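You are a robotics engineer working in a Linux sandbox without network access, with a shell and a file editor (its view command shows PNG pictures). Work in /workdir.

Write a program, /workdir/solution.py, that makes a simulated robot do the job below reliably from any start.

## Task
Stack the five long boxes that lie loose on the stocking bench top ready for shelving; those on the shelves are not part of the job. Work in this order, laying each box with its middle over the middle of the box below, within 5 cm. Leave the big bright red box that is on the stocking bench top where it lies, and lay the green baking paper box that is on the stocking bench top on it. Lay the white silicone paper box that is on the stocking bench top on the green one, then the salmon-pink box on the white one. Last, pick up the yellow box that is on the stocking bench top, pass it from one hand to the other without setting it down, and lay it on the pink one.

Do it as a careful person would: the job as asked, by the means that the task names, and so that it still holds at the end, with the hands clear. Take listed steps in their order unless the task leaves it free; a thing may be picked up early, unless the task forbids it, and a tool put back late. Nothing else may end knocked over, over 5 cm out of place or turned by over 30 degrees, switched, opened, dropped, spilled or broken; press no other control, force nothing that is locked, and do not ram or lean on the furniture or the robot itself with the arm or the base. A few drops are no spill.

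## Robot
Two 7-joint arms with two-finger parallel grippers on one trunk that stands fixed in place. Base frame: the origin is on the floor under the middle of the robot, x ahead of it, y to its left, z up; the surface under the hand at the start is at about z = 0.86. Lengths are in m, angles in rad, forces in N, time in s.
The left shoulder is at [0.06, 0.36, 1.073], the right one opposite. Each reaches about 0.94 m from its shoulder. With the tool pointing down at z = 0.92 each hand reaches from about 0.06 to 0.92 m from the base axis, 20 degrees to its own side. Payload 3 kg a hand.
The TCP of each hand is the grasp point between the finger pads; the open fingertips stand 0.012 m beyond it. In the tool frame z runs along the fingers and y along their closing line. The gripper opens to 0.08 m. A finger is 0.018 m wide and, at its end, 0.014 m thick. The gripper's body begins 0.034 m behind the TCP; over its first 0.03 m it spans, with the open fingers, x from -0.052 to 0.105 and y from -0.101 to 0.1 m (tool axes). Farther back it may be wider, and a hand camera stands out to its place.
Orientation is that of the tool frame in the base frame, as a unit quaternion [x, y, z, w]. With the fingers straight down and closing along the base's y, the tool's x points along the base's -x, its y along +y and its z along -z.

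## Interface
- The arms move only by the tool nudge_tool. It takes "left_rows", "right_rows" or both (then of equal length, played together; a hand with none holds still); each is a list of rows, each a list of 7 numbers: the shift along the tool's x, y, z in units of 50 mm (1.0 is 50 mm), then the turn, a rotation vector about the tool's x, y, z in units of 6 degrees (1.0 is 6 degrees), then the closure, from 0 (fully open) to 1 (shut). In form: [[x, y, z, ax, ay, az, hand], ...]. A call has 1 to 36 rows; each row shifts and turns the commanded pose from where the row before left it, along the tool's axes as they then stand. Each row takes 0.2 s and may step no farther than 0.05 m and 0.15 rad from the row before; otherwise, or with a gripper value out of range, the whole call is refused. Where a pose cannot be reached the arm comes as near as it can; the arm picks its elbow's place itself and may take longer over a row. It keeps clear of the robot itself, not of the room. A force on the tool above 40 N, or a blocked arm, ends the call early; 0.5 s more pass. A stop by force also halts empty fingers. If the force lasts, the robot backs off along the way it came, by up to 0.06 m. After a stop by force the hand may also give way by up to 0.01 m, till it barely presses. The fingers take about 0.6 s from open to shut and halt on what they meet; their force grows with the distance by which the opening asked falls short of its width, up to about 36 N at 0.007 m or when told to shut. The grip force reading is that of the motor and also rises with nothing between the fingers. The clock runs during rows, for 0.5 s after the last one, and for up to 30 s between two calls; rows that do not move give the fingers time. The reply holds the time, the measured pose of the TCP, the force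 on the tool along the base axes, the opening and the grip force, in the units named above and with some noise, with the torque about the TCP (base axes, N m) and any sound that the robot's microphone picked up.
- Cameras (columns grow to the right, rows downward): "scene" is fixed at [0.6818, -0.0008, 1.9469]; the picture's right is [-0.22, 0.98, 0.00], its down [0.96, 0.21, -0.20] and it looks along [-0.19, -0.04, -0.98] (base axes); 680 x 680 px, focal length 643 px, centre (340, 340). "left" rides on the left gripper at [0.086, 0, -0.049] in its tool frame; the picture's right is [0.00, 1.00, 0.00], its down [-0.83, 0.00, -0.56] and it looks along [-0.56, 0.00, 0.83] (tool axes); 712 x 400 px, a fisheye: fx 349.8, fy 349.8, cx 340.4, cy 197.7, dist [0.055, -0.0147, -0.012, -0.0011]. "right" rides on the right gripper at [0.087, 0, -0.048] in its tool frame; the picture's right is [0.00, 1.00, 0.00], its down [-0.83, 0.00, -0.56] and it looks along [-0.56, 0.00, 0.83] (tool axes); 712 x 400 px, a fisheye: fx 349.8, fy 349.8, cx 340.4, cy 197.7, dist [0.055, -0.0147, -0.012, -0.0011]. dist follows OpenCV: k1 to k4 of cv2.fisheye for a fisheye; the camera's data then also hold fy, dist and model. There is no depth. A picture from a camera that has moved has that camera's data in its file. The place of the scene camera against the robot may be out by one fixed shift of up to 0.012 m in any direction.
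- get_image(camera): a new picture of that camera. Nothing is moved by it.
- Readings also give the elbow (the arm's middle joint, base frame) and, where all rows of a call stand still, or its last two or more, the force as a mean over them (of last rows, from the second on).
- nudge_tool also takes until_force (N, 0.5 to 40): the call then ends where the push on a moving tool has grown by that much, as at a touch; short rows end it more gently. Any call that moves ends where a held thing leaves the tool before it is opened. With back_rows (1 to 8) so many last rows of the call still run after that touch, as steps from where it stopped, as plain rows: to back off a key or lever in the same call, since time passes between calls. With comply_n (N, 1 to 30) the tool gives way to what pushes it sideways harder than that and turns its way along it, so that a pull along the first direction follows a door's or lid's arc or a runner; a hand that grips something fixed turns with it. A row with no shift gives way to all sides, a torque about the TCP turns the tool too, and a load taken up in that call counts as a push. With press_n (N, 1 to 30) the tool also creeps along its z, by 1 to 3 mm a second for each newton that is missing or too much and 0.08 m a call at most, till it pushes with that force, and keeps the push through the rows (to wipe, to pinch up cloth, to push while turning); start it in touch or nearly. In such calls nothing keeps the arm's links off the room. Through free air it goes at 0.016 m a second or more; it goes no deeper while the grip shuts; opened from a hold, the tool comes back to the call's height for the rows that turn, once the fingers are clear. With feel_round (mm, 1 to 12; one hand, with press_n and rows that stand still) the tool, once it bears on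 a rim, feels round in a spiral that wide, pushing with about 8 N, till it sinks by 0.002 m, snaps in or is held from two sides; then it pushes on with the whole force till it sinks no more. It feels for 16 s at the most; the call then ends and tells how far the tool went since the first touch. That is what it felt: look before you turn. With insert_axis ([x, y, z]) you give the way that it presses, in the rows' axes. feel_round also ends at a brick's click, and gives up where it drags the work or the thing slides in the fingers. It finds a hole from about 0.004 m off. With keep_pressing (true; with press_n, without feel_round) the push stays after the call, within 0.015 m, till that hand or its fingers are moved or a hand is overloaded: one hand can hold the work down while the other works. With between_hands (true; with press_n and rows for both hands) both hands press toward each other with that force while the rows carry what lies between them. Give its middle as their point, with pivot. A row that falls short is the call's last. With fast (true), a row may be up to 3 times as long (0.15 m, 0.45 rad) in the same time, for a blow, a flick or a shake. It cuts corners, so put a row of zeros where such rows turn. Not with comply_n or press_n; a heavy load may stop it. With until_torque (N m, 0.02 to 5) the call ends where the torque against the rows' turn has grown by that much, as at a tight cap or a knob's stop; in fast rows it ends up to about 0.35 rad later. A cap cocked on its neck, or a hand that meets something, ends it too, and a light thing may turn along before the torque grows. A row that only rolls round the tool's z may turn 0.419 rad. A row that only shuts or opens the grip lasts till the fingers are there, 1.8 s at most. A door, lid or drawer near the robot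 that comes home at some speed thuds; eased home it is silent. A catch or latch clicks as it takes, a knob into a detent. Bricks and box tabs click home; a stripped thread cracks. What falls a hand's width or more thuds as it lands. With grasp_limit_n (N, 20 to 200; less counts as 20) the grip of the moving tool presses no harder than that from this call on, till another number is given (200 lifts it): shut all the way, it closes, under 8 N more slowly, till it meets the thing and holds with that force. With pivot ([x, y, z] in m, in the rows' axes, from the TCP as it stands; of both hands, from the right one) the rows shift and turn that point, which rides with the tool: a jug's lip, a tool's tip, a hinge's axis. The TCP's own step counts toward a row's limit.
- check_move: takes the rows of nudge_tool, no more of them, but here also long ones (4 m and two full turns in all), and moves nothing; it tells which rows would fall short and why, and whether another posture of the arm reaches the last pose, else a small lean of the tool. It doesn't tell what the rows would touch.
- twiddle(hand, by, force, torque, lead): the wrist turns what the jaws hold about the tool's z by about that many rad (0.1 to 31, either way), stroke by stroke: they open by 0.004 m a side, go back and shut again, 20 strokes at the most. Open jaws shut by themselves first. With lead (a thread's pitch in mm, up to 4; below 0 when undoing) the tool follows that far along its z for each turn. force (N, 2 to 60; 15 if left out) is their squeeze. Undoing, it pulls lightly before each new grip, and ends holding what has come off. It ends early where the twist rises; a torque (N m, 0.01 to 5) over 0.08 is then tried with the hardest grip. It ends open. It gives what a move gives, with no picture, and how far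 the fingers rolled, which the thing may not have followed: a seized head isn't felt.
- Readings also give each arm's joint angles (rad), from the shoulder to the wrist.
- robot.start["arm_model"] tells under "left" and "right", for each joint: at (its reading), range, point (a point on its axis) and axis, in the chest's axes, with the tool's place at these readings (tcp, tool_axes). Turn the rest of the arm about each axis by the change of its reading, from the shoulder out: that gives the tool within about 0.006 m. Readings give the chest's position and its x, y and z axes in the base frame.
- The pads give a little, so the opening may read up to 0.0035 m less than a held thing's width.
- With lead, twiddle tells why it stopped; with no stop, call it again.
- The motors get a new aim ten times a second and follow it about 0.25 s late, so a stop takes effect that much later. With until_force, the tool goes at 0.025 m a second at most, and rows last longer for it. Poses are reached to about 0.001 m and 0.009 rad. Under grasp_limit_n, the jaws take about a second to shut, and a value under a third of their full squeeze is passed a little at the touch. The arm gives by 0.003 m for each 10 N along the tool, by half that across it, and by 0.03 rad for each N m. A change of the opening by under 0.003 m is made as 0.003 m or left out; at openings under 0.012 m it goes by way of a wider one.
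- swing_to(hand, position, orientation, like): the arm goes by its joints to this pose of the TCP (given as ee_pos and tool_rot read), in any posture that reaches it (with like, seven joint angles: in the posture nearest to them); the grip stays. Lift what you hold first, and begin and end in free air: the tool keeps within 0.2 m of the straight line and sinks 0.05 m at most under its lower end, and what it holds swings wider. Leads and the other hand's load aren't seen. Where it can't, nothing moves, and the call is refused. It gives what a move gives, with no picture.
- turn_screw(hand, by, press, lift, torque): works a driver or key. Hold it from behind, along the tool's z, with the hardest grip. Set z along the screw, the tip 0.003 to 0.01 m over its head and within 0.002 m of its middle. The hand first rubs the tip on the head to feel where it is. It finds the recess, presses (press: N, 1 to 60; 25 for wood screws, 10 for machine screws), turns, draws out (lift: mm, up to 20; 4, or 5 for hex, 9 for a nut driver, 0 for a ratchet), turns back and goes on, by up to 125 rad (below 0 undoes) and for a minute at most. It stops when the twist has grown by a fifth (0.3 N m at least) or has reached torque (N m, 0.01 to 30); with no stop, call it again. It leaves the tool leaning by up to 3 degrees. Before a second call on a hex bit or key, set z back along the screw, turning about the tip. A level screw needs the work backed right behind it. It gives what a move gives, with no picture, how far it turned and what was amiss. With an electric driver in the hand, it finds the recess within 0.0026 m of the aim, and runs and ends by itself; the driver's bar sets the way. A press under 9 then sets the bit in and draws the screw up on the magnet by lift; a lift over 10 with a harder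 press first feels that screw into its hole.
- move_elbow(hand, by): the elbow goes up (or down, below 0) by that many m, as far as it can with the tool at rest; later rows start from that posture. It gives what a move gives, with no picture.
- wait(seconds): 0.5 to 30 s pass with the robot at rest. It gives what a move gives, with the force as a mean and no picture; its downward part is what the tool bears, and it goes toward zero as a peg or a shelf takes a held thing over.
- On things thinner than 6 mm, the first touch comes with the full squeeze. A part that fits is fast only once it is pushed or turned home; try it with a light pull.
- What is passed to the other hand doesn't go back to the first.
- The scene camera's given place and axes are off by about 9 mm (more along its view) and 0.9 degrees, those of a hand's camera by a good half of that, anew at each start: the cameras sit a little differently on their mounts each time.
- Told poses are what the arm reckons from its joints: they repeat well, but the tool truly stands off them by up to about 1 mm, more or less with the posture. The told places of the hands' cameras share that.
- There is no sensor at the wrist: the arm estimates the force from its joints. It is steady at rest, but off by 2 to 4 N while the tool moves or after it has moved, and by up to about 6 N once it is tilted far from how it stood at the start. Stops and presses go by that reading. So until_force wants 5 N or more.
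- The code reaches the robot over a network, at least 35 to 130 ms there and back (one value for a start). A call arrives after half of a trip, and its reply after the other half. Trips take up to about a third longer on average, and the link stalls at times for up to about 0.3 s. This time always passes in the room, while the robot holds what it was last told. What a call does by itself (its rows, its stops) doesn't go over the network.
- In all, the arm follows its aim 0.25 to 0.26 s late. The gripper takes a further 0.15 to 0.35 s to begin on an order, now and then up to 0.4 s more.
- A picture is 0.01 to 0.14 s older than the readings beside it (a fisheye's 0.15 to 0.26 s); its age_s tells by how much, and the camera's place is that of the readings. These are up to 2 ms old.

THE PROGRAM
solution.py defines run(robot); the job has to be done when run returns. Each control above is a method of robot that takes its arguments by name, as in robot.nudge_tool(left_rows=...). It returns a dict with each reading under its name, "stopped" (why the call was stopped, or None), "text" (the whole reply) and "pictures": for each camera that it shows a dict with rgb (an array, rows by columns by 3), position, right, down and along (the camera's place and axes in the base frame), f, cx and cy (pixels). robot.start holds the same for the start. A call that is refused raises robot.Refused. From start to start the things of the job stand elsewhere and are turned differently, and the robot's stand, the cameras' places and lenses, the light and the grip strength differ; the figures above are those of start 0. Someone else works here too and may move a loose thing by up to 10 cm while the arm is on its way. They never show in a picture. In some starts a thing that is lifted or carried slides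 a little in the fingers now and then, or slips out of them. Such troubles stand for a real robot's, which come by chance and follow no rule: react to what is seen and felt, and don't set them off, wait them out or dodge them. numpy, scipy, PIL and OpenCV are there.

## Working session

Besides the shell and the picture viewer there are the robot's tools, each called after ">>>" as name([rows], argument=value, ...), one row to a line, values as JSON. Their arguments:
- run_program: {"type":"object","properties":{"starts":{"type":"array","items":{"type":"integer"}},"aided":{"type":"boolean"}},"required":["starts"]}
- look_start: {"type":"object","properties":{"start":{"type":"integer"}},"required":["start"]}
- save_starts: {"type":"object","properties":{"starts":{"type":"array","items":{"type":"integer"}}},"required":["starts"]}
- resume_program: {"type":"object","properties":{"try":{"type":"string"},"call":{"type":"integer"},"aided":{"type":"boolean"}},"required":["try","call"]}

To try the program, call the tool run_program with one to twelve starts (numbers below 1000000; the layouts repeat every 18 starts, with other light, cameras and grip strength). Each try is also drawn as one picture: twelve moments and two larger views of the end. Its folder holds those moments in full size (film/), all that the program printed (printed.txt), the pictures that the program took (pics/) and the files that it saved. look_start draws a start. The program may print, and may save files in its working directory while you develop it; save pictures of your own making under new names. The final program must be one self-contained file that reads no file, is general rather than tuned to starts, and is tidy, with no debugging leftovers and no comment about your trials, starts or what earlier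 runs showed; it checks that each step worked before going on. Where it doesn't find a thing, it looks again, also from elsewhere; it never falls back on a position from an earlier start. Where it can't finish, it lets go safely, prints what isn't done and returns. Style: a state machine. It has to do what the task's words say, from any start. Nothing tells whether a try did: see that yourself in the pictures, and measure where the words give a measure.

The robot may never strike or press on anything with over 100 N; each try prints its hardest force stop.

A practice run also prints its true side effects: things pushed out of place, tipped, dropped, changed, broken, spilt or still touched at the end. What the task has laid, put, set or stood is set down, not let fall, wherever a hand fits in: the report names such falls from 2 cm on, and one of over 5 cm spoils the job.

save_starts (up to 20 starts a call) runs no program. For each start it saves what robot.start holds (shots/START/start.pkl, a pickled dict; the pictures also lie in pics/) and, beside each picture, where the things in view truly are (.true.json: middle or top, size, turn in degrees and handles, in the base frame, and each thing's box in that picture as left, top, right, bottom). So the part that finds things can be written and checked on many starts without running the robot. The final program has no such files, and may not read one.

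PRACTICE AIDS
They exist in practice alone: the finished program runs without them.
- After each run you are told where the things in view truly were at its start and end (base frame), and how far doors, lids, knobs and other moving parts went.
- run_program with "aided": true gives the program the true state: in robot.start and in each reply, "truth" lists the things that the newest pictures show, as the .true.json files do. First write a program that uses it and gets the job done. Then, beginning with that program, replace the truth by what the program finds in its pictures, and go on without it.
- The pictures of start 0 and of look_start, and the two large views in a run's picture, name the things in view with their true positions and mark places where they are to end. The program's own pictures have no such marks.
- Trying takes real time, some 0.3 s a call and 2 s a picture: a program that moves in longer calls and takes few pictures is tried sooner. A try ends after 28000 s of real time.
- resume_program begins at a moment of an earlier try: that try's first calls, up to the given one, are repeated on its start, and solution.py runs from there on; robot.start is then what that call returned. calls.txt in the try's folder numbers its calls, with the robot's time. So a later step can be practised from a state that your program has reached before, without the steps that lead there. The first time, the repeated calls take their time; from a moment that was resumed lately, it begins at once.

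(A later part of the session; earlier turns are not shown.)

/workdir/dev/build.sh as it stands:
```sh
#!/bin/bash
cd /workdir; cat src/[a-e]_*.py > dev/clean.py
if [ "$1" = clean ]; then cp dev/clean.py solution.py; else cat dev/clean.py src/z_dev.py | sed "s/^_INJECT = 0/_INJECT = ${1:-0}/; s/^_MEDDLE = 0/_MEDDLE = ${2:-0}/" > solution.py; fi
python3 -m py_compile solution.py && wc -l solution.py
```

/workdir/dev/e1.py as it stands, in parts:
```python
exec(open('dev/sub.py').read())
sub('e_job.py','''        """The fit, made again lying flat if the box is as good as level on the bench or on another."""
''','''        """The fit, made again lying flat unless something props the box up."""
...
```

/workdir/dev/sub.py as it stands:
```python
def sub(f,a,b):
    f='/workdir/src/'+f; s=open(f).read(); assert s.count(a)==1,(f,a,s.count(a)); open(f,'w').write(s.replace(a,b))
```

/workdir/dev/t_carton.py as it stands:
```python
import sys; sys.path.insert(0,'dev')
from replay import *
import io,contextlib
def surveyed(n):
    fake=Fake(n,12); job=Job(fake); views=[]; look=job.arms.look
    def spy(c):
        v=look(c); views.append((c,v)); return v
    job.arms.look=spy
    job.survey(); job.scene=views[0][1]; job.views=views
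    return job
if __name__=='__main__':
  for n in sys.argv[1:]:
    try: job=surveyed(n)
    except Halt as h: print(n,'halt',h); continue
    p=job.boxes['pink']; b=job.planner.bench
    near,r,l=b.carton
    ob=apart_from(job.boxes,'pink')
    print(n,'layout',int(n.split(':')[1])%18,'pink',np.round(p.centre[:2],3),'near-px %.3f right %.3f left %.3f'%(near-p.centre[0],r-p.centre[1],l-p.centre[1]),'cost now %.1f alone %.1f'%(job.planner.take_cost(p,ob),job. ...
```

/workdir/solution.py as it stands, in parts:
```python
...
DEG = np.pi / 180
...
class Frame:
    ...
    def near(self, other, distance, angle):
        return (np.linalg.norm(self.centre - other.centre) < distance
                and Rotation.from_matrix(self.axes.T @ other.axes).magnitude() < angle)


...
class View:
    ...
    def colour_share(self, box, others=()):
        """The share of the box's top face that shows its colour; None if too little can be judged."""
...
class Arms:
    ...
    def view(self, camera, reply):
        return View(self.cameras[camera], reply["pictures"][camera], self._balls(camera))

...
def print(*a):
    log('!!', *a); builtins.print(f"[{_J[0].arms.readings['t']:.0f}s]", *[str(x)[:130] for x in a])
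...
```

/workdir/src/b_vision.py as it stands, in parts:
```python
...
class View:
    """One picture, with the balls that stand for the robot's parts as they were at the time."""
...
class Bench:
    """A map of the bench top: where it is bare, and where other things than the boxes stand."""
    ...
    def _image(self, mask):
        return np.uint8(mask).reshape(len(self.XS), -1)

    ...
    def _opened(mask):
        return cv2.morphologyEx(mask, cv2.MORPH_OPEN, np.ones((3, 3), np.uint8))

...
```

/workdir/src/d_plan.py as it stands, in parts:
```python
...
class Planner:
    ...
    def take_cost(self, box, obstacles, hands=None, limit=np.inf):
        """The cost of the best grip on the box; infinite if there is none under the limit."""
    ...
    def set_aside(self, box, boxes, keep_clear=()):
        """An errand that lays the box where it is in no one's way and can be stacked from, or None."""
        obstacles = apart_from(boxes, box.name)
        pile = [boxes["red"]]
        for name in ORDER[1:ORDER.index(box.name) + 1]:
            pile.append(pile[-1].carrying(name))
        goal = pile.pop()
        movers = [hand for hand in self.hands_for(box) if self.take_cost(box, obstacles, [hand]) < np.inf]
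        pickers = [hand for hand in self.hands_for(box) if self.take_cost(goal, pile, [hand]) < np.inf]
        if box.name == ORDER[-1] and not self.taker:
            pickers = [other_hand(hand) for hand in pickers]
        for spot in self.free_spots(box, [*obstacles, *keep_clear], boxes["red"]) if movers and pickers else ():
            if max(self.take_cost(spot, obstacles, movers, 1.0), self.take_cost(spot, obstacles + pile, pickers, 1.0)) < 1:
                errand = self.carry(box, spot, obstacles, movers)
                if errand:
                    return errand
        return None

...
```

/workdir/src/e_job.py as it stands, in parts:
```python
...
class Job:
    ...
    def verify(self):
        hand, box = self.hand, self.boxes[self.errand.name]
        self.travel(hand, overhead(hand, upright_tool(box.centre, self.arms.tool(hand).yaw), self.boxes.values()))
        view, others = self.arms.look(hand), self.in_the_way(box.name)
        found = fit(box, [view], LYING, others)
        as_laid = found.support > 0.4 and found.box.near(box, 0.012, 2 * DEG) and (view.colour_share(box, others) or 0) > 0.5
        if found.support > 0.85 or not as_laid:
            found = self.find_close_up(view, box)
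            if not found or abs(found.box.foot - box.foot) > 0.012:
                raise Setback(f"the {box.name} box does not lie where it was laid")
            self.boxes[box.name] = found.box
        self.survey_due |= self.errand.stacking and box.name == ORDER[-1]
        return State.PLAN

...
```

>>> run_program(starts=[308,310,312,313,314,315,316,317,318,319,320,321])

```text
start 308: the program ran to its end; ended at 187 s after 105 calls; force stops 0; side effects: none; picture: runs/037_start308/film.png
truly, at the start (base frame, m): baking paper box middle [0.528, 0.048, 0.889], turned 3.0 degrees; zip bag box middle [0.591, -0.198, 0.891], turned 102.0 degrees; silicone paper box middle [0.78, -0.118, 0.885], turned -88.0 degrees; kitchen foil box middle [0.705, 0.28, 0.888], turned -90.0 degrees; cling film box middle [0.509, 0.205, 0.885], turned -29.0 degrees; front carton flap middle [0.844, 0.255, 1.007], turned to 128.0 degrees (shut 0.0, open 150.0); delivery note middle [0.66, 0.47, 0.86], turned -94.0 degrees; rubber stamp middle [0.78, 0.465, 0.899], turned -82.0 degrees; ink pad middle [0.47, 0.6, 0.868], turned -90.0 degrees
truly, at the end (base frame, m): baking paper box middle [0.591, -0.199, 0.951], turned -78.0 degrees; zip bag box middle [0.591, -0.198, 0.891], turned 102.0 degrees; silicone paper box middle [0.591, -0.197, 1.004], turned -78.0 degrees; kitchen foil box middle [0.592, -0.195, 1.057], turned -78.0 degrees; cling film box middle [0.589, -0.193, 1.109], turned -78.0 degrees; ink pad middle [0.47, 0.6, 0.868], turned -90.0 degrees; sponge middle [0.47, 0.75, 0.876]
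truly, parts that move: front carton flap turns from 0 (shut) to 150 (open) degrees: 128 at the start, 128 to 128 on the way, 128 at the end; right carton flap turns from 0 (shut) to 150 (open) degrees: 112 at the start, 112 to 112 on the way, 112 at the end; left carton flap turns from 0 (shut) to 150 (open) degrees: 108 at the start, 108 to 108 on the way, 108 at the end; clear key slides from 0 (shut) to 4 (open) mm: -0 at the start, -0 to -0 on the way, -0 at the end; print key slides from 0 (shut) to 4 (open) mm: -0 at the start, -0 to -0 on the way, -0 at the end
[187s] The five boxes are stacked.

start 310: the program ran to its end; ended at 181 s after 105 calls; force stops 0; side effects: none; picture: runs/037_start310/film.png
truly, at the start (base frame, m): baking paper box middle [0.506, -0.39, 0.889], turned -89.0 degrees; zip bag box middle [0.672, -0.485, 0.891], turned 98.0 degrees; silicone paper box middle [0.8, -0.183, 0.885], turned -88.0 degrees; kitchen foil box middle [0.705, 0.08, 0.888], turned -90.0 degrees; cling film box middle [0.413, 0.172, 0.885], turned -95.0 degrees
truly, at the end (base frame, m): baking paper box middle [0.674, -0.483, 0.951], turned -82.0 degrees; zip bag box middle [0.672, -0.485, 0.891], turned 98.0 degrees; silicone paper box middle [0.676, -0.483, 1.004], turned -82.0 degrees; kitchen foil box middle [0.677, -0.482, 1.057], turned -82.0 degrees; cling film box middle [0.677, -0.482, 1.109], turned -82.0 degrees; sponge middle [0.47, 0.55, 0.876]; ink pad middle [0.47, 0.4, 0.868], turned -90.0 degrees
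truly, parts that move: right carton flap turns from 0 (shut) to 150 (open) degrees: 112 at the start, 112 to 112 on the way, 112 at the end; front carton flap turns from 0 (shut) to 150 (open) degrees: 128 at the start, 128 to 128 on the way, 128 at the end; back carton flap turns from 0 (shut) to 150 (open) degrees: 102 at the start, 102 to 102 on the way, 102 at the end; left carton flap turns from 0 (shut) to 150 (open) degrees: 108 at the start, 108 to 108 on the way, 108 at the end; clear key slides from 0 (shut) to 4 (open) mm: -0 at the start, -0 to -0 on the way, -0 at the end
[181s] The five boxes are stacked.

start 312: the program ran to its end; ended at 223 s after 137 calls; force stops 0; side effects: none; picture: runs/037_start312/film.png
truly, at the start (base frame, m): baking paper box middle [0.437, -0.3, 0.889], turned 86.0 degrees; zip bag box middle [0.643, -0.29, 0.891], turned -90.0 degrees; silicone paper box middle [0.81, -0.329, 0.885], turned -105.0 degrees; kitchen foil box middle [0.755, 0.08, 0.888], turned -90.0 degrees; cling film box middle [0.531, 0.171, 0.885], turned -73.0 degrees; front carton flap middle [0.894, 0.055, 1.007], turned to 128.0 degrees (shut 0.0, open 150.0)
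truly, at the end (base frame, m): baking paper box middle [0.645, -0.29, 0.95], turned 90.0 degrees; zip bag box middle [0.643, -0.29, 0.891], turned -90.0 degrees; silicone paper box middle [0.644, -0.291, 1.004], turned -90.0 degrees; kitchen foil box middle [0.645, -0.29, 1.057], turned -90.0 degrees; cling film box middle [0.646, -0.289, 1.109], turned -90.0 degrees; sponge middle [0.52, 0.55, 0.876]; ink pad middle [0.52, 0.4, 0.868], turned -90.0 degrees
truly, parts that move: front carton flap turns from 0 (shut) to 150 (open) degrees: 128 at the start, 128 to 128 on the way, 128 at the end; right cupboard door turns from 0 (shut) to 105 (open) degrees: 0 at the start, 0 to 0 on the way, 0 at the end; right carton flap turns from 0 (shut) to 150 (open) degrees: 112 at the start, 112 to 112 on the way, 112 at the end; left carton flap turns from 0 (shut) to 150 (open) degrees: 108 at the start, 108 to 108 on the way, 108 at the end; clear key slides from 0 (shut) to 4 (open) mm: -0 at the start, -0 to -0 on the way, -0 at the end; top bench drawer slides from 0 (shut) to 400 (open) mm: 0 at the start, 0 to 0 on the way, 0 at the end; print key slides from 0 (shut) to 4 (open) mm: -0 at the start, -0 to -0 on the way, -0 at the end; kitchen scale tare button slides from 0 (shut) to 2 (open) mm: -0 at the start, -0 to -0 on the way, -0 at the end
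[34s] Setback in grasp: the green box sat badly in the fingers
[85s] Setback in aim: the right hand did not get there: stopped in row 9 (right hand): the held thing left the tool; the commanded pose 
[223s] The five boxes are stacked.

start 313: the program ran to its end; ended at 226 s after 136 calls; force stops 0; side effects: none; picture: runs/037_start313/film.png
truly, at the start (base frame, m): baking paper box middle [0.397, -0.354, 0.889], turned -89.0 degrees; zip bag box middle [0.543, -0.29, 0.891], turned -90.0 degrees; silicone paper box middle [0.645, -0.387, 0.885], turned 101.0 degrees; kitchen foil box middle [0.655, 0.08, 0.888], turned -90.0 degrees; cling film box middle [0.444, 0.012, 0.885], turned -178.0 degrees; front carton flap middle [0.794, 0.055, 1.007], turned to 128.0 degrees (shut 0.0, open 150.0); delivery note middle [0.61, 0.27, 0.86], turned -94.0 degrees; rubber stamp middle [0.73, 0.265, 0.899], turned -82.0 degrees
truly, at the end (base frame, m): baking paper box middle [0.542, -0.289, 0.951], turned -90.0 degrees; zip bag box middle [0.543, -0.29, 0.891], turned -90.0 degrees; silicone paper box middle [0.542, -0.29, 1.004], turned 90.0 degrees; kitchen foil box middle [0.541, -0.289, 1.057], turned -90.0 degrees; cling film box middle [0.54, -0.29, 1.109], turned -90.0 degrees; sponge middle [0.42, 0.55, 0.876]; ink pad middle [0.42, 0.4, 0.868], turned -90.0 degrees; kitchen scale middle [0.655, 0.605, 0.869], turned 0.0 degrees
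truly, parts that move: front carton flap turns from 0 (shut) to 150 (open) degrees: 128 at the start, 128 to 128 on the way, 128 at the end; right carton flap turns from 0 (shut) to 150 (open) degrees: 112 at the start, 112 to 112 on the way, 112 at the end; left carton flap turns from 0 (shut) to 150 (open) degrees: 108 at the start, 108 to 108 on the way, 108 at the end; clear key slides from 0 (shut) to 4 (open) mm: -0 at the start, -0 to -0 on the way, -0 at the end; print key slides from 0 (shut) to 4 (open) mm: -0 at the start, -0 to -0 on the way, -0 at the end
[159s] Setback in pass: the left hand did not get there: stopped in row 22 (left hand): the held thing left the tool; the commanded pose 
[226s] The five boxes are stacked.

start 314: the program ran to its end; ended at 214 s after 119 calls; force stops 0; side effects: none; picture: runs/037_start314/film.png
truly, at the start (base frame, m): baking paper box middle [0.454, -0.048, 0.889], turned -96.0 degrees; zip bag box middle [0.659, -0.098, 0.891], turned -109.0 degrees; silicone paper box middle [0.824, -0.125, 0.885], turned 102.0 degrees; kitchen foil box middle [0.755, 0.28, 0.888], turned -90.0 degrees; cling film box middle [0.477, 0.332, 0.885], turned -69.0 degrees; delivery note middle [0.71, 0.47, 0.86], turned -94.0 degrees; ink pad middle [0.52, 0.6, 0.868], turned -90.0 degrees; front carton flap middle [0.894, 0.255, 1.007], turned to 128.0 degrees (shut 0.0, open 150.0); rubber stamp middle [0.83, 0.465, 0.899], turned -82.0 degrees
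truly, at the end (base frame, m): baking paper box middle [0.661, -0.097, 0.95], turned -109.0 degrees; zip bag box middle [0.659, -0.098, 0.891], turned -109.0 degrees; silicone paper box middle [0.662, -0.094, 1.004], turned 71.0 degrees; kitchen foil box middle [0.661, -0.093, 1.056], turned -110.0 degrees; cling film box middle [0.664, -0.09, 1.109], turned -109.0 degrees; ink pad middle [0.52, 0.6, 0.868], turned -90.0 degrees; sponge middle [0.52, 0.75, 0.876]
truly, parts that move: front carton flap turns from 0 (shut) to 150 (open) degrees: 128 at the start, 128 to 128 on the way, 128 at the end; right cupboard door turns from 0 (shut) to 105 (open) degrees: 0 at the start, 0 to 0 on the way, 0 at the end; right carton flap turns from 0 (shut) to 150 (open) degrees: 112 at the start, 112 to 112 on the way, 112 at the end; left carton flap turns from 0 (shut) to 150 (open) degrees: 108 at the start, 108 to 108 on the way, 108 at the end; clear key slides from 0 (shut) to 4 (open) mm: -0 at the start, -0 to -0 on the way, -0 at the end
[64s] Setback in aim: the right hand did not get there: stopped in row 5 (right hand): the held thing left the tool; the commanded pose 
[214s] The five boxes are stacked.

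start 315: the program ran to its end; ended at 207 s after 119 calls; force stops 0; side effects: none; picture: runs/037_start315/film.png
truly, at the start (base frame, m): baking paper box middle [0.434, -0.414, 0.889], turned 84.0 degrees; zip bag box middle [0.551, -0.31, 0.891], turned -94.0 degrees; silicone paper box middle [0.736, -0.342, 0.885], turned -92.0 degrees; kitchen foil box middle [0.755, 0.08, 0.888], turned -90.0 degrees; cling film box middle [0.504, 0.144, 0.885], turned -82.0 degrees; front carton flap middle [0.894, 0.055, 1.007], turned to 128.0 degrees (shut 0.0, open 150.0); delivery note middle [0.71, 0.27, 0.86], turned -94.0 degrees; rubber stamp middle [0.83, 0.265, 0.899], turned -82.0 degrees; handle bag roll middle [0.952, 0.057, 0.89], turned -90.0 degrees; handle bag roll middle [0.979, 0.057, 0.935], turned -90.0 degrees
truly, at the end (base frame, m): baking paper box middle [0.552, -0.31, 0.95], turned 86.0 degrees; zip bag box middle [0.551, -0.31, 0.891], turned -94.0 degrees; silicone paper box middle [0.552, -0.312, 1.004], turned -94.0 degrees; kitchen foil box middle [0.547, -0.312, 1.057], turned -94.0 degrees; cling film box middle [0.547, -0.311, 1.109], turned -94.0 degrees; sponge middle [0.52, 0.55, 0.876]; ink pad middle [0.52, 0.4, 0.868], turned -90.0 degrees
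truly, parts that move: front carton flap turns from 0 (shut) to 150 (open) degrees: 128 at the start, 128 to 128 on the way, 128 at the end; right cupboard door turns from 0 (shut) to 105 (open) degrees: 0 at the start, 0 to 0 on the way, 0 at the end; right carton flap turns from 0 (shut) to 150 (open) degrees: 112 at the start, 112 to 112 on the way, 112 at the end; left carton flap turns from 0 (shut) to 150 (open) degrees: 108 at the start, 108 to 108 on the way, 108 at the end; clear key slides from 0 (shut) to 4 (open) mm: -0 at the start, -0 to -0 on the way, -0 at the end; top bench drawer slides from 0 (shut) to 400 (open) mm: 0 at the start, 0 to 0 on the way, 0 at the end; print key slides from 0 (shut) to 4 (open) mm: -0 at the start, -0 to -0 on the way, -0 at the end; station power switch turns from -12 (shut) to 12 (open) degrees: 12 at the start, 12 to 12 on the way, 12 at the end
[158s] Setback in aim: the right hand did not get there: stopped in row 8 (right hand): the held thing left the tool; the commanded pose 
[207s] The five boxes are stacked.

start 316: the program ran to its end; ended at 211 s after 124 calls; force stops 0; side effects: none; picture: runs/037_start316/film.png
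truly, at the start (base frame, m): baking paper box middle [0.469, -0.142, 0.889], turned -102.0 degrees; zip bag box middle [0.603, -0.129, 0.891], turned -91.0 degrees; silicone paper box middle [0.782, -0.199, 0.885], turned 77.0 degrees; kitchen foil box middle [0.755, 0.23, 0.888], turned -90.0 degrees; cling film box middle [0.518, 0.291, 0.885], turned 45.0 degrees; front carton flap middle [0.894, 0.205, 1.007], turned to 128.0 degrees (shut 0.0, open 150.0); delivery note middle [0.71, 0.42, 0.86], turned -94.0 degrees; rubber stamp middle [0.83, 0.415, 0.899], turned -82.0 degrees; handle bag roll middle [0.979, 0.207, 0.935], turned -90.0 degrees; ink pad middle [0.52, 0.55, 0.868], turned -90.0 degrees; handle bag roll middle [0.952, 0.207, 0.89], turned -90.0 degrees
truly, at the end (base frame, m): baking paper box middle [0.603, -0.129, 0.95], turned -91.0 degrees; zip bag box middle [0.603, -0.129, 0.891], turned -91.0 degrees; silicone paper box middle [0.602, -0.129, 1.004], turned 89.0 degrees; kitchen foil box middle [0.601, -0.128, 1.057], turned -91.0 degrees; cling film box middle [0.601, -0.128, 1.109], turned 89.0 degrees; ink pad middle [0.52, 0.55, 0.868], turned -90.0 degrees; sponge middle [0.52, 0.7, 0.876]
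truly, parts that move: front carton flap turns from 0 (shut) to 150 (open) degrees: 128 at the start, 128 to 128 on the way, 128 at the end; right cupboard door turns from 0 (shut) to 105 (open) degrees: 0 at the start, 0 to 0 on the way, 0 at the end; right carton flap turns from 0 (shut) to 150 (open) degrees: 112 at the start, 112 to 112 on the way, 112 at the end; left carton flap turns from 0 (shut) to 150 (open) degrees: 108 at the start, 108 to 108 on the way, 108 at the end; clear key slides from 0 (shut) to 4 (open) mm: -0 at the start, -0 to -0 on the way, -0 at the end; print key slides from 0 (shut) to 4 (open) mm: -0 at the start, -0 to -0 on the way, -0 at the end; kitchen scale tare button slides from 0 (shut) to 2 (open) mm: -0 at the start, -0 to -0 on the way, -0 at the end; station power switch turns from -12 (shut) to 12 (open) degrees: 12 at the start, 12 to 12 on the way, 12 at the end
[62s] Setback in lay: the right hand did not get there: stopped in row 4 (right hand): the held thing left the tool; the commanded pose 
[211s] The five boxes are stacked.

start 317: the program ran to its end; ended at 214 s after 124 calls; force stops 0; side effects: none; picture: runs/037_start317/film.png
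truly, at the start (base frame, m): baking paper box middle [0.364, -0.094, 0.889], turned 102.0 degrees; zip bag box middle [0.543, -0.09, 0.891], turned -90.0 degrees; silicone paper box middle [0.697, -0.067, 0.885], turned -95.0 degrees; kitchen foil box middle [0.655, 0.28, 0.888], turned -90.0 degrees; cling film box middle [0.464, 0.343, 0.885], turned -72.0 degrees; front carton flap middle [0.794, 0.255, 1.007], turned to 128.0 degrees (shut 0.0, open 150.0); delivery note middle [0.61, 0.47, 0.86], turned -94.0 degrees; rubber stamp middle [0.73, 0.465, 0.899], turned -82.0 degrees; right carton flap middle [0.905, 0.081, 1.01], turned to 112.0 degrees (shut 0.0, open 150.0); display tray middle [0.915, -0.15, 0.88], turned -89.0 degrees; handle bag roll middle [0.879, 0.257, 0.935], turned -90.0 degrees; left carton flap middle [0.905, 0.426, 1.011], turned to 108.0 degrees (shut 0.0, open 150.0); handle bag roll middle [0.852, 0.257, 0.89], turned -90.0 degrees; small bag roll middle [0.91, -0.385, 0.886], turned 1.0 degrees; handle bag roll middle [0.931, 0.255, 0.935], turned -90.0 degrees; open carton middle [0.905, 0.255, 0.916], turned -90.0 degrees
truly, at the end (base frame, m): baking paper box middle [0.542, -0.089, 0.95], turned 90.0 degrees; zip bag box middle [0.543, -0.09, 0.891], turned -90.0 degrees; silicone paper box middle [0.545, -0.088, 1.004], turned -90.0 degrees; kitchen foil box middle [0.548, -0.086, 1.057], turned -90.0 degrees; cling film box middle [0.548, -0.083, 1.109], turned -89.0 degrees; ink pad middle [0.42, 0.6, 0.868], turned -90.0 degrees; sponge middle [0.42, 0.75, 0.876]; delivery note middle [0.611, 0.47, 0.86], turned -94.0 degrees
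truly, parts that move: front carton flap turns from 0 (shut) to 150 (open) degrees: 128 at the start, 128 to 128 on the way, 128 at the end; right carton flap turns from 0 (shut) to 150 (open) degrees: 112 at the start, 112 to 112 on the way, 112 at the end; left carton flap turns from 0 (shut) to 150 (open) degrees: 108 at the start, 108 to 108 on the way, 108 at the end; clear key slides from 0 (shut) to 4 (open) mm: -0 at the start, -0 to -0 on the way, -0 at the end; back carton flap turns from 0 (shut) to 150 (open) degrees: 102 at the start, 102 to 102 on the way, 102 at the end; station power switch turns from -12 (shut) to 12 (open) degrees: 12 at the start, 12 to 12 on the way, 12 at the end; print key slides from 0 (shut) to 4 (open) mm: -0 at the start, -0 to -0 on the way, -0 at the end; kitchen scale tare button slides from 0 (shut) to 2 (open) mm: -0 at the start, -0 to -0 on the way, -0 at the end
[36s] Setback in grasp: the green box sat badly in the fingers
[214s] The five boxes are stacked.

start 318: the program ran to its end; ended at 250 s after 143 calls; force stops 0; side effects: none; picture: runs/037_start318/film.png
truly, at the start (base frame, m): baking paper box middle [0.407, -0.368, 0.889], turned 73.0 degrees; zip bag box middle [0.543, -0.29, 0.891], turned -90.0 degrees; silicone paper box middle [0.726, -0.367, 0.885], turned -85.0 degrees; kitchen foil box middle [0.655, 0.08, 0.888], turned -90.0 degrees; cling film box middle [0.434, 0.182, 0.885], turned 48.0 degrees; front carton flap middle [0.794, 0.055, 1.007], turned to 128.0 degrees (shut 0.0, open 150.0); handle bag roll middle [0.852, 0.057, 0.89], turned -90.0 degrees; delivery note middle [0.61, 0.27, 0.86], turned -94.0 degrees; right carton flap middle [0.905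, -0.119, 1.01], turned to 112.0 degrees (shut 0.0, open 150.0); handle bag roll middle [0.879, 0.057, 0.935], turned -90.0 degrees; rubber stamp middle [0.73, 0.265, 0.899], turned -82.0 degrees; open carton middle [0.905, 0.055, 0.916], turned -90.0 degrees; handle bag roll middle [0.905, 0.055, 0.89], turned -90.0 degrees; handle bag roll middle [0.931, 0.055, 0.935], turned -90.0 degrees
truly, at the end (base frame, m): baking paper box middle [0.541, -0.29, 0.951], turned 90.0 degrees; zip bag box middle [0.543, -0.29, 0.891], turned -90.0 degrees; silicone paper box middle [0.539, -0.291, 1.004], turned -91.0 degrees; kitchen foil box middle [0.536, -0.291, 1.057], turned -91.0 degrees; cling film box middle [0.535, -0.291, 1.109], turned 89.0 degrees; sponge middle [0.42, 0.55, 0.876]; ink pad middle [0.42, 0.4, 0.868], turned -90.0 degrees; kitchen scale middle [0.655, 0.605, 0.869], turned 0.0 degrees
truly, parts that move: front carton flap turns from 0 (shut) to 150 (open) degrees: 128 at the start, 128 to 128 on the way, 128 at the end; right carton flap turns from 0 (shut) to 150 (open) degrees: 112 at the start, 112 to 112 on the way, 112 at the end; left carton flap turns from 0 (shut) to 150 (open) degrees: 108 at the start, 108 to 108 on the way, 108 at the end; clear key slides from 0 (shut) to 4 (open) mm: -0 at the start, -0 to -0 on the way, -0 at the end; print key slides from 0 (shut) to 4 (open) mm: -0 at the start, -0 to -0 on the way, -0 at the end; kitchen scale tare button slides from 0 (shut) to 2 (open) mm: -0 at the start, -0 to -0 on the way, -0 at the end; station power switch turns from -12 (shut) to 12 (open) degrees: 12 at the start, 12 to 12 on the way, 12 at the end
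[94s] Setback in aim: the right hand did not get there: stopped in row 16 (right hand): the held thing left the tool; the commanded pose
[144s] Setback in aim: the right hand did not get there: stopped in row 4 (right hand): the held thing left the tool; the commanded pose 
[250s] The five boxes are stacked.

start 319: the program ran to its end; ended at 172 s after 105 calls; force stops 0; side effects: none; picture: runs/037_start319/film.png
truly, at the start (base frame, m): baking paper box middle [0.51, -0.288, 0.889], turned -71.0 degrees; zip bag box middle [0.643, -0.14, 0.891], turned -90.0 degrees; silicone paper box middle [0.802, -0.197, 0.885], turned -117.0 degrees; kitchen foil box middle [0.755, 0.23, 0.888], turned -90.0 degrees; cling film box middle [0.59, 0.307, 0.885], turned -76.0 degrees; front carton flap middle [0.894, 0.205, 1.007], turned to 128.0 degrees (shut 0.0, open 150.0); delivery note middle [0.71, 0.42, 0.86], turned -94.0 degrees
truly, at the end (base frame, m): baking paper box middle [0.644, -0.14, 0.95], turned -90.0 degrees; zip bag box middle [0.643, -0.14, 0.891], turned -90.0 degrees; silicone paper box middle [0.643, -0.139, 1.004], turned -90.0 degrees; kitchen foil box middle [0.643, -0.138, 1.057], turned -90.0 degrees; cling film box middle [0.642, -0.136, 1.109], turned -90.0 degrees; ink pad middle [0.52, 0.55, 0.868], turned -90.0 degrees; sponge middle [0.52, 0.7, 0.876]
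truly, parts that move: front carton flap turns from 0 (shut) to 150 (open) degrees: 128 at the start, 128 to 128 on the way, 128 at the end; right cupboard door turns from 0 (shut) to 105 (open) degrees: 0 at the start, 0 to 0 on the way, 0 at the end; right carton flap turns from 0 (shut) to 150 (open) degrees: 112 at the start, 112 to 112 on the way, 112 at the end; left carton flap turns from 0 (shut) to 150 (open) degrees: 108 at the start, 108 to 108 on the way, 108 at the end; clear key slides from 0 (shut) to 4 (open) mm: -0 at the start, -0 to -0 on the way, -0 at the end; station power switch turns from -12 (shut) to 12 (open) degrees: 12 at the start, 12 to 12 on the way, 12 at the end; print key slides from 0 (shut) to 4 (open) mm: -0 at the start, -0 to -0 on the way, -0 at the end
[172s] The five boxes are stacked.

start 320: the program ran to its end; ended at 247 s after 142 calls; force stops 0; side effects: none; picture: runs/037_start320/film.png
truly, at the start (base frame, m): baking paper box middle [0.536, -0.255, 0.889], turned -89.0 degrees; zip bag box middle [0.702, -0.31, 0.891], turned 82.0 degrees; silicone paper box middle [0.862, -0.361, 0.885], turned -84.0 degrees; kitchen foil box middle [0.805, 0.13, 0.888], turned -90.0 degrees; cling film box middle [0.685, 0.194, 0.885], turned 88.0 degrees
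truly, at the end (base frame, m): baking paper box middle [0.703, -0.309, 0.951], turned -98.0 degrees; zip bag box middle [0.702, -0.31, 0.891], turned 82.0 degrees; silicone paper box middle [0.702, -0.309, 1.004], turned -98.0 degrees; kitchen foil box middle [0.702, -0.307, 1.057], turned -98.0 degrees; cling film box middle [0.702, -0.307, 1.109], turned 83.0 degrees; sponge middle [0.57, 0.6, 0.876]; ink pad middle [0.57, 0.45, 0.868], turned -90.0 degrees
truly, parts that move: right cupboard door turns from 0 (shut) to 105 (open) degrees: 0 at the start, 0 to 0 on the way, 0 at the end; right carton flap turns from 0 (shut) to 150 (open) degrees: 112 at the start, 112 to 112 on the way, 112 at the end; front carton flap turns from 0 (shut) to 150 (open) degrees: 128 at the start, 128 to 128 on the way, 128 at the end; left carton flap turns from 0 (shut) to 150 (open) degrees: 108 at the start, 108 to 108 on the way, 108 at the end; clear key slides from 0 (shut) to 4 (open) mm: -0 at the start, -0 to -0 on the way, -0 at the end; print key slides from 0 (shut) to 4 (open) mm: -0 at the start, -0 to -0 on the way, -0 at the end; station power switch turns from -12 (shut) to 12 (open) degrees: 12 at the start, 12 to 12 on the way, 12 at the end
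[174s] Setback in grasp: the yellow box sat badly in the fingers
[247s] The five boxes are stacked.

start 321: the program ran to its end; ended at 201 s after 122 calls; force stops 0; side effects: none; picture: runs/037_start321/film.png
truly, at the start (base frame, m): baking paper box middle [0.491, -0.325, 0.889], turned 86.0 degrees; zip bag box middle [0.658, -0.383, 0.891], turned -86.0 degrees; silicone paper box middle [0.749, -0.221, 0.885], turned 93.0 degrees; kitchen foil box middle [0.705, 0.13, 0.888], turned -90.0 degrees; cling film box middle [0.451, 0.153, 0.885], turned -99.0 degrees; front carton flap middle [0.844, 0.105, 1.007], turned to 128.0 degrees (shut 0.0, open 150.0); delivery note middle [0.66, 0.32, 0.86], turned -94.0 degrees; right carton flap middle [0.955, -0.069, 1.01], turned to 112.0 degrees (shut 0.0, open 150.0); handle bag roll middle [0.929, 0.107, 0.935], turned -90.0 degrees
truly, at the end (base frame, m): baking paper box middle [0.658, -0.382, 0.95], turned 94.0 degrees; zip bag box middle [0.658, -0.383, 0.891], turned -86.0 degrees; silicone paper box middle [0.657, -0.38, 1.004], turned 94.0 degrees; kitchen foil box middle [0.657, -0.383, 1.056], turned -87.0 degrees; cling film box middle [0.656, -0.38, 1.109], turned -87.0 degrees; sponge middle [0.47, 0.6, 0.876]; ink pad middle [0.47, 0.45, 0.868], turned -90.0 degrees
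truly, parts that move: front carton flap turns from 0 (shut) to 150 (open) degrees: 128 at the start, 128 to 128 on the way, 128 at the end; right carton flap turns from 0 (shut) to 150 (open) degrees: 112 at the start, 112 to 112 on the way, 112 at the end; clear key slides from 0 (shut) to 4 (open) mm: -0 at the start, -0 to -0 on the way, -0 at the end; left carton flap turns from 0 (shut) to 150 (open) degrees: 108 at the start, 108 to 108 on the way, 108 at the end
[201s] The five boxes are stacked.
```

```bash
cd /workdir; ls runs | tail -13 | tr '\n' ' '; echo; cat dev/sum.py | head -40; python3 dev/sum.py 37 | grep -v '^ *$' | cut -c1-220 | head -60; grep -H " pull c" runs/037*/log.txt | cut -c1-140
```

```text
034_start311 037_start308 037_start310 037_start312 037_start313 037_start314 037_start315 037_start316 037_start317 037_start318 037_start319 037_start320 037_start321 
import sys,glob,re
for d in sorted(glob.glob(f'/workdir/runs/{int(sys.argv[1]):03d}_*'),key=lambda d:int(d.split('start')[1])):
    if len(sys.argv)>2 and d.split('start')[1] not in sys.argv[2:]: continue
    L=open(d+'/log.txt').read().split('\n'); out=[]; worst={}; prev=''; n=0
    for l in L:
        k=l.split(' ')[0]
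        for m in re.finditer(r'e\[(-?\d+),(-?\d+),(-?\d+),(-?[\d.]+),t(\d+)',l):
            v=[abs(float(x)) for x in m.groups()]; w=worst.setdefault(k,[0]*5); worst[k]=[max(a,b) for a,b in zip(w,v)]
        if k=='plan' and 'grip' in l:
            p=l.split(); g=re.search(r'grip\[(.*?)\]',l).group(1).replace(' ','').split(',')
            out.append(f"{p[4][0]}{p[5][0].upper()}{'>' if p[6]=='aside' else ''}"+('' if g[1:]==['0.0','0.023','0.08','0.0','0.0'] else '['+','.join(x.replace('0.0','.0') if len(x)>3 else x[:-2] for x in g[1:])+']'))
        if k=='plan' and ' pull ' in l: p=l.split(); out.append(f"{p[4][0]}{p[5][0].upper()}~"+l.split(' pull ')[1].replace(' ','_'))
        if k=='sight' and prev=='grasp': out.append('(relook)')
        if (k=='!!' and 'are stacked' not in l and 'get there: injected' not in l and 'get there: stopped in' not in l) or 'MOVED' in l or 'FELL' in l or ('stop call' in l and 'as was asked' not in l) or 'Error' in l:
            n+=1
            if n<30 and "left the tool" not in l and "injected" not in l: out.append('\n      '+l.strip()[:170]+'\n     ')
        if k: prev=k
    print(d.split('/')[-1],' '.join(out))
    print('      err',' '.join(f"{k}:{'/'.join(f'{x:g}' for x in v[:4])}" for k,v in worst.items() if k in('survey','sight','grasp','pass_over','aim','verify')))
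037_start308 gR[0,.019,.08,0,0] wR pL[.02,.023,.08,0,0] yL[.047,.018,.08,14.0,0]
      err 
037_start310 gR wR[.02,.023,.08,0,0] pR yL[.047,.018,.08,14.0,0]
      err 
037_start312 gR 
      !! Setback in grasp: the green box sat badly in the fingers
      gR wR wR[0,.023,.08,0,11.0] pR[0,.023,.08,0,11.0] yL[.047,.018,.08,14.0,0]
      err 
037_start313 wR>[.02,.015,.08,0,0] gR wR pR yL[.047,.018,.08,14.0,0] yL[.047,.018,.08,14.0,0]
      err 
037_start314 gR wR[0,.023,.08,0,5] wR[0,.023,.08,0,5] pL yL[.047,.018,.08,14.0,0]
      err 
037_start315 gR[0,.019,.08,0,0] wR pR[0,.023,.08,0,11.0] yL[.047,.018,.08,14.0,0] yR
      err 
037_start316 gR[0,.015,.08,0,0] wR wR pL yR[.047,.018,.08,14.0,0]
      err 
037_start317 gL 
      !! Setback in grasp: the green box sat badly in the fingers
      gR wR pL yR[.047,.018,.08,14.0,0]
      err 
037_start318 gR[0,.015,.08,0,0] wR pR pR~c3.3_press1,0,28_by_[_0.09_-0.05__0.__] pR pR yL[.047,.018,.08,14.0,0]
      err 
037_start319 gR[0,.015,.08,0,0] wR pL[.02,.023,.08,0,0] yL[.047,.018,.08,14.0,0]
      err 
037_start320 gR wR[0,.023,.08,0,5] pL> pR yL[.047,.018,.08,14.0,0] 
      !! Setback in grasp: the yellow box sat badly in the fingers
      yL[.047,.018,.08,14.0,0]
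      err 
037_start321 wR>[0,.015,.08,0,-5.0] gR wR[0,.019,.08,0,0] pR[.03,.023,.08,0,0] yL[.047,.018,.08,14.0,0]
      err 
runs/037_start318/log.txt:plan      t101 call61 cpu3.8 pink right pull c3.3 press1,0,28 by [ 0.09 -0.05  0.  ]
```

```bash
cd /workdir; sed -n '/^class Bench/,$p' src/b_vision.py
```

```text
class Bench:
    """A map of the bench top: where it is bare, and where other things than the boxes stand."""
    CELL = 0.005
    XS, YS = np.arange(0.15, 1.2, CELL), np.arange(-0.95, 0.9, CELL)

    def __init__(self, view, boxes):
        self.eye = view.frame()[0]
        points = grid(self.XS, self.YS, [BENCH_Z])
        seen = self._image(view.shows(points))
        plain = view.likeness("bench", points) > 0.5
        bright = (view.likeness("glare", points) > 0.5) | (view.likeness("white", points) > 0.5)
        boxed = self._image(np.any([box.hides(self.eye, points, 0.018) for box in boxes], axis=0))
        bare = self._opened(self._image(plain) & seen)
        top = self._extent(bare | boxed, seen)
        free = top & (1 - self._opened(1 - (bare | boxed)))
        clutter, paper = (self._opened(self._image(mask) & seen & top & (1 - boxed)) for mask in (~plain & ~bright, bright))
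        self.to_edge, self.to_taken = self._distances(top), self._distances(free)
        self.to_clutter, self.to_paper = self._distances(1 - clutter), self._distances(1 - paper)
        rim, foot = (self._cardboard(view, boxes, height, top) for height in (CARTON_TOP, BENCH_Z))
        self.carton = self._bounds(view, rim & (self._distances(1 - foot) < CARTON_OVERHANG))

    def _image(self, mask):
        return np.uint8(mask).reshape(len(self.XS), -1)

    @staticmethod
    def _opened(mask):
        return cv2.morphologyEx(mask, cv2.MORPH_OPEN, np.ones((3, 3), np.uint8))

    def _distances(self, mask):
        """How far each cell of the mask is from the nearest one outside it."""
        return np.minimum(cv2.distanceTransform(np.uint8(mask), cv2.DIST_L2, 5) * self.CELL, 1.0)

    def _extent(self, bench, seen):
        """All that lies beyond the bench's near edge and its right end."""
        votes = np.where(seen, 2.0 * bench - 1, -0.2)[self.XS < 0.8][:, self.YS < 0.3]
        totals = votes[::-1, ::-1].cumsum(0).cumsum(1)[::-1, ::-1]
        near, right = np.unravel_index(totals.argmax(), totals.shape)
        top = np.zeros_like(seen)
        top[max(near, 1):, max(right, 1):] = 1
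        return top

    def _cardboard(self, view, boxes, height, top):
        """The carton's outline as it shows in the plane at that height: the large patches of brown card.

        What is small, or narrow and juts out in front, is another thing of the same colour.
        """
        def patches(mask, gap):
            closed = cv2.morphologyEx(mask, cv2.MORPH_CLOSE, np.ones((gap, gap), np.uint8))
            return sorted(cv2.findContours(closed, cv2.RETR_EXTERNAL, cv2.CHAIN_APPROX_SIMPLE)[0], key=cv2.contourArea)

        def filled(contours):
            return cv2.drawContours(np.zeros_like(top), contours, -1, 1, cv2.FILLED)

        points = grid(self.XS, self.YS, [height])
        brown = (view.likeness("card", points) > 0.5) & view.shows(points)
        for box in boxes:
            brown &= ~box.hides(self.eye, self._on_bench(points), 0.008)
        found = patches(self._opened(self._image(brown) & top), 3)
        flaps = [patch for patch in found[:-1] if cv2.contourArea(patch) * self.CELL ** 2 > 0.004] + found[-1:]
        carton = filled(patches(filled(flaps), 9)[-1:])
        widths = carton.sum(1) * self.CELL
        tip, front = np.argmax(widths > 0), np.argmax(widths[2:] - widths[:-2] > 0.08) + 2
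        if (front - tip) * self.CELL < 0.05:
            carton[:front] = 0
        return filled([cv2.convexHull(cv2.findNonZero(carton))] if found else [])

    def _bounds(self, view, carton):
        """The carton's near side and its two ends. An end that is out of view is taken to be far off."""
        rows, columns = np.nonzero(carton)
        if not len(rows):
            return self.XS[-1], 0.0, 0.0
        near, ends = self.XS[rows.min()], self.YS[[columns.min(), columns.max()]]
        past_ends = np.array([[near + 0.015, y, CARTON_TOP] for y in ends + [-0.025, 0.025]])
        return near, *(ends + ~view.shows(past_ends) * [-0.15, 0.35])

    def _on_bench(self, points):
        """Where the camera's rays through the points meet the bench."""
        return self.eye + (points - self.eye) * ((self.eye[2] - BENCH_Z) / (self.eye[2] - points[..., 2:]))

    def _read(self, distances, points):
        return sample(distances, (points[..., 1::-1] - [self.YS[0], self.XS[0]]) / self.CELL + 0.5)

    def inland(self, points):
        """How far the points are from the edge of the bench."""
        return self._read(self.to_edge, points)

    def room(self, points):
        """How far the bench is bare around the points, the five boxes apart."""
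        return self._read(self.to_taken, points)

    def may_lie_on_paper(self, box):
        """Whether a sheet comes so near the box that it may run on under it."""
        return self._read(self.to_paper, box.underside()).min() < 0.05

    def cluttered(self, points):
        """Which of the points may lie in one of the other things on the bench."""
        return self._read(self.to_clutter, self._on_bench(points)) < 0.008

    def off_carton(self, points):
        """The least distance by which the points pass beside or over the open carton."""
        near, right, left = self.carton
        x, y, z = points.T
        return np.max([near - x, right - y, y - left, z - CARTON_TOP], axis=0).min()
```

```bash
cd /workdir; python3 - <<'EOF'
exec(open('dev/sub.py').read())
sub('b_vision.py','''        clutter, paper = (self._opened(self._image(mask) & seen & top & (1 - boxed)) for mask in (~plain & ~bright, bright))
''','''        in_view = seen & top & (1 - boxed)
        clutter, paper = (self._opened(self._image(mask) & in_view) for mask in (~plain & ~bright, bright))
''')
EOF
dev/build.sh clean
python3 - <<'EOF'
import ast,re,collections
s=open('/workdir/solution.py').read(); t=ast.parse(s)
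words=collections.Counter(re.findall(r'[A-Za-z_]\w*',s))
names=set()
for n in ast.walk(t):
    if isinstance(n,(ast.FunctionDef,ast.ClassDef)): names.add(n.name)
    if isinstance(n,ast.Name) and isinstance(n.ctx,ast.Store): names.add(n.id)
    if isinstance(n,ast.Attribute) and isinstance(n.ctx,ast.Store): names.add(n.attr)
    if isinstance(n,(ast.Import,ast.ImportFrom)): names|={a.asname or a.name for a in n.names}
print('used once:',[n for n in names if words[n]<2])
for f in ast.walk(t):
    if isinstance(f,ast.FunctionDef):
        st={n.id for n in ast.walk(f) if isinstance(n,ast.Name) and isinstance(n.ctx,ast.Store)}|{a.arg for a in f.args.args}
        ld={n.id for n in ast.walk(f) if isinstance(n,ast.Name) and isinstance(n.ctx,ast.Load)}
        if st-ld-{'_','self'}: print('unused local',f.name,st-ld-{'_','self'})
print('long lines:',[(i+1,len(l)) for i,l in enumerate(s.split('\n')) if len(l)>121])
print('leftovers:',re.findall(r'(?i)\b(truth|pickle|imwrite|debug|trial|todo|log\(|open\(|sleep|aided|earlier run)\b',s))
print('prints:',re.findall(r'print\(.*',s))
EOF
cat > dev/t_nocarton.py <<'EOF'
import sys; sys.path.insert(0,'dev')
from t_carton import *
job=surveyed('37:308'); print('carton',np.round(job.planner.bench.carton,3))
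like=View.likeness
View.likeness=lambda s,n,p: like(s,n,p)*(n!='card')
print('no card in view',np.round(Bench(job.scene,job.boxes.values()).carton,3))
EOF
python3 dev/t_nocarton.py; tail -3 solution.py
```

```text
1730 solution.py
used once: ['__matmul__']
long lines: [(1084, 123), (1685, 125)]
leftovers: []
prints: ['print(f"Setback in {state.name.lower()}: {setback}")', 'print("The five boxes are stacked.")', 'print("Not done. Not seen to be stacked:", ", ".join(ORDER[height:]) or "the last look at the stack failed")']
carton [0.82  0.095 0.74 ]
no card in view [1.195 0.    0.   ]

def run(robot):
    Job(robot).run()
```

```bash
cd /workdir; python3 - <<'EOF'
exec(open('dev/sub.py').read())
sub('d_plan.py','''            if max(self.take_cost(spot, obstacles, movers, 1.0), self.take_cost(spot, obstacles + pile, pickers, 1.0)) < 1:
''','''            costs = self.take_cost(spot, obstacles, movers, 1.0), self.take_cost(spot, obstacles + pile, pickers, 1.0)
            if max(costs) < 1:
''')
sub('e_job.py','''        as_laid = found.support > 0.4 and found.box.near(box, 0.012, 2 * DEG) and (view.colour_share(box, others) or 0) > 0.5
''','''        as_laid = (found.support > 0.4 and found.box.near(box, 0.012, 2 * DEG)
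                   and (view.colour_share(box, others) or 0) > 0.5)
''')
EOF
dev/build.sh clean; grep -c "development wrapper" solution.py; md5sum solution.py
```

```text
1732 solution.py
0
341abbfcbced5d6a69fd1d0e29225fd8  solution.py
```

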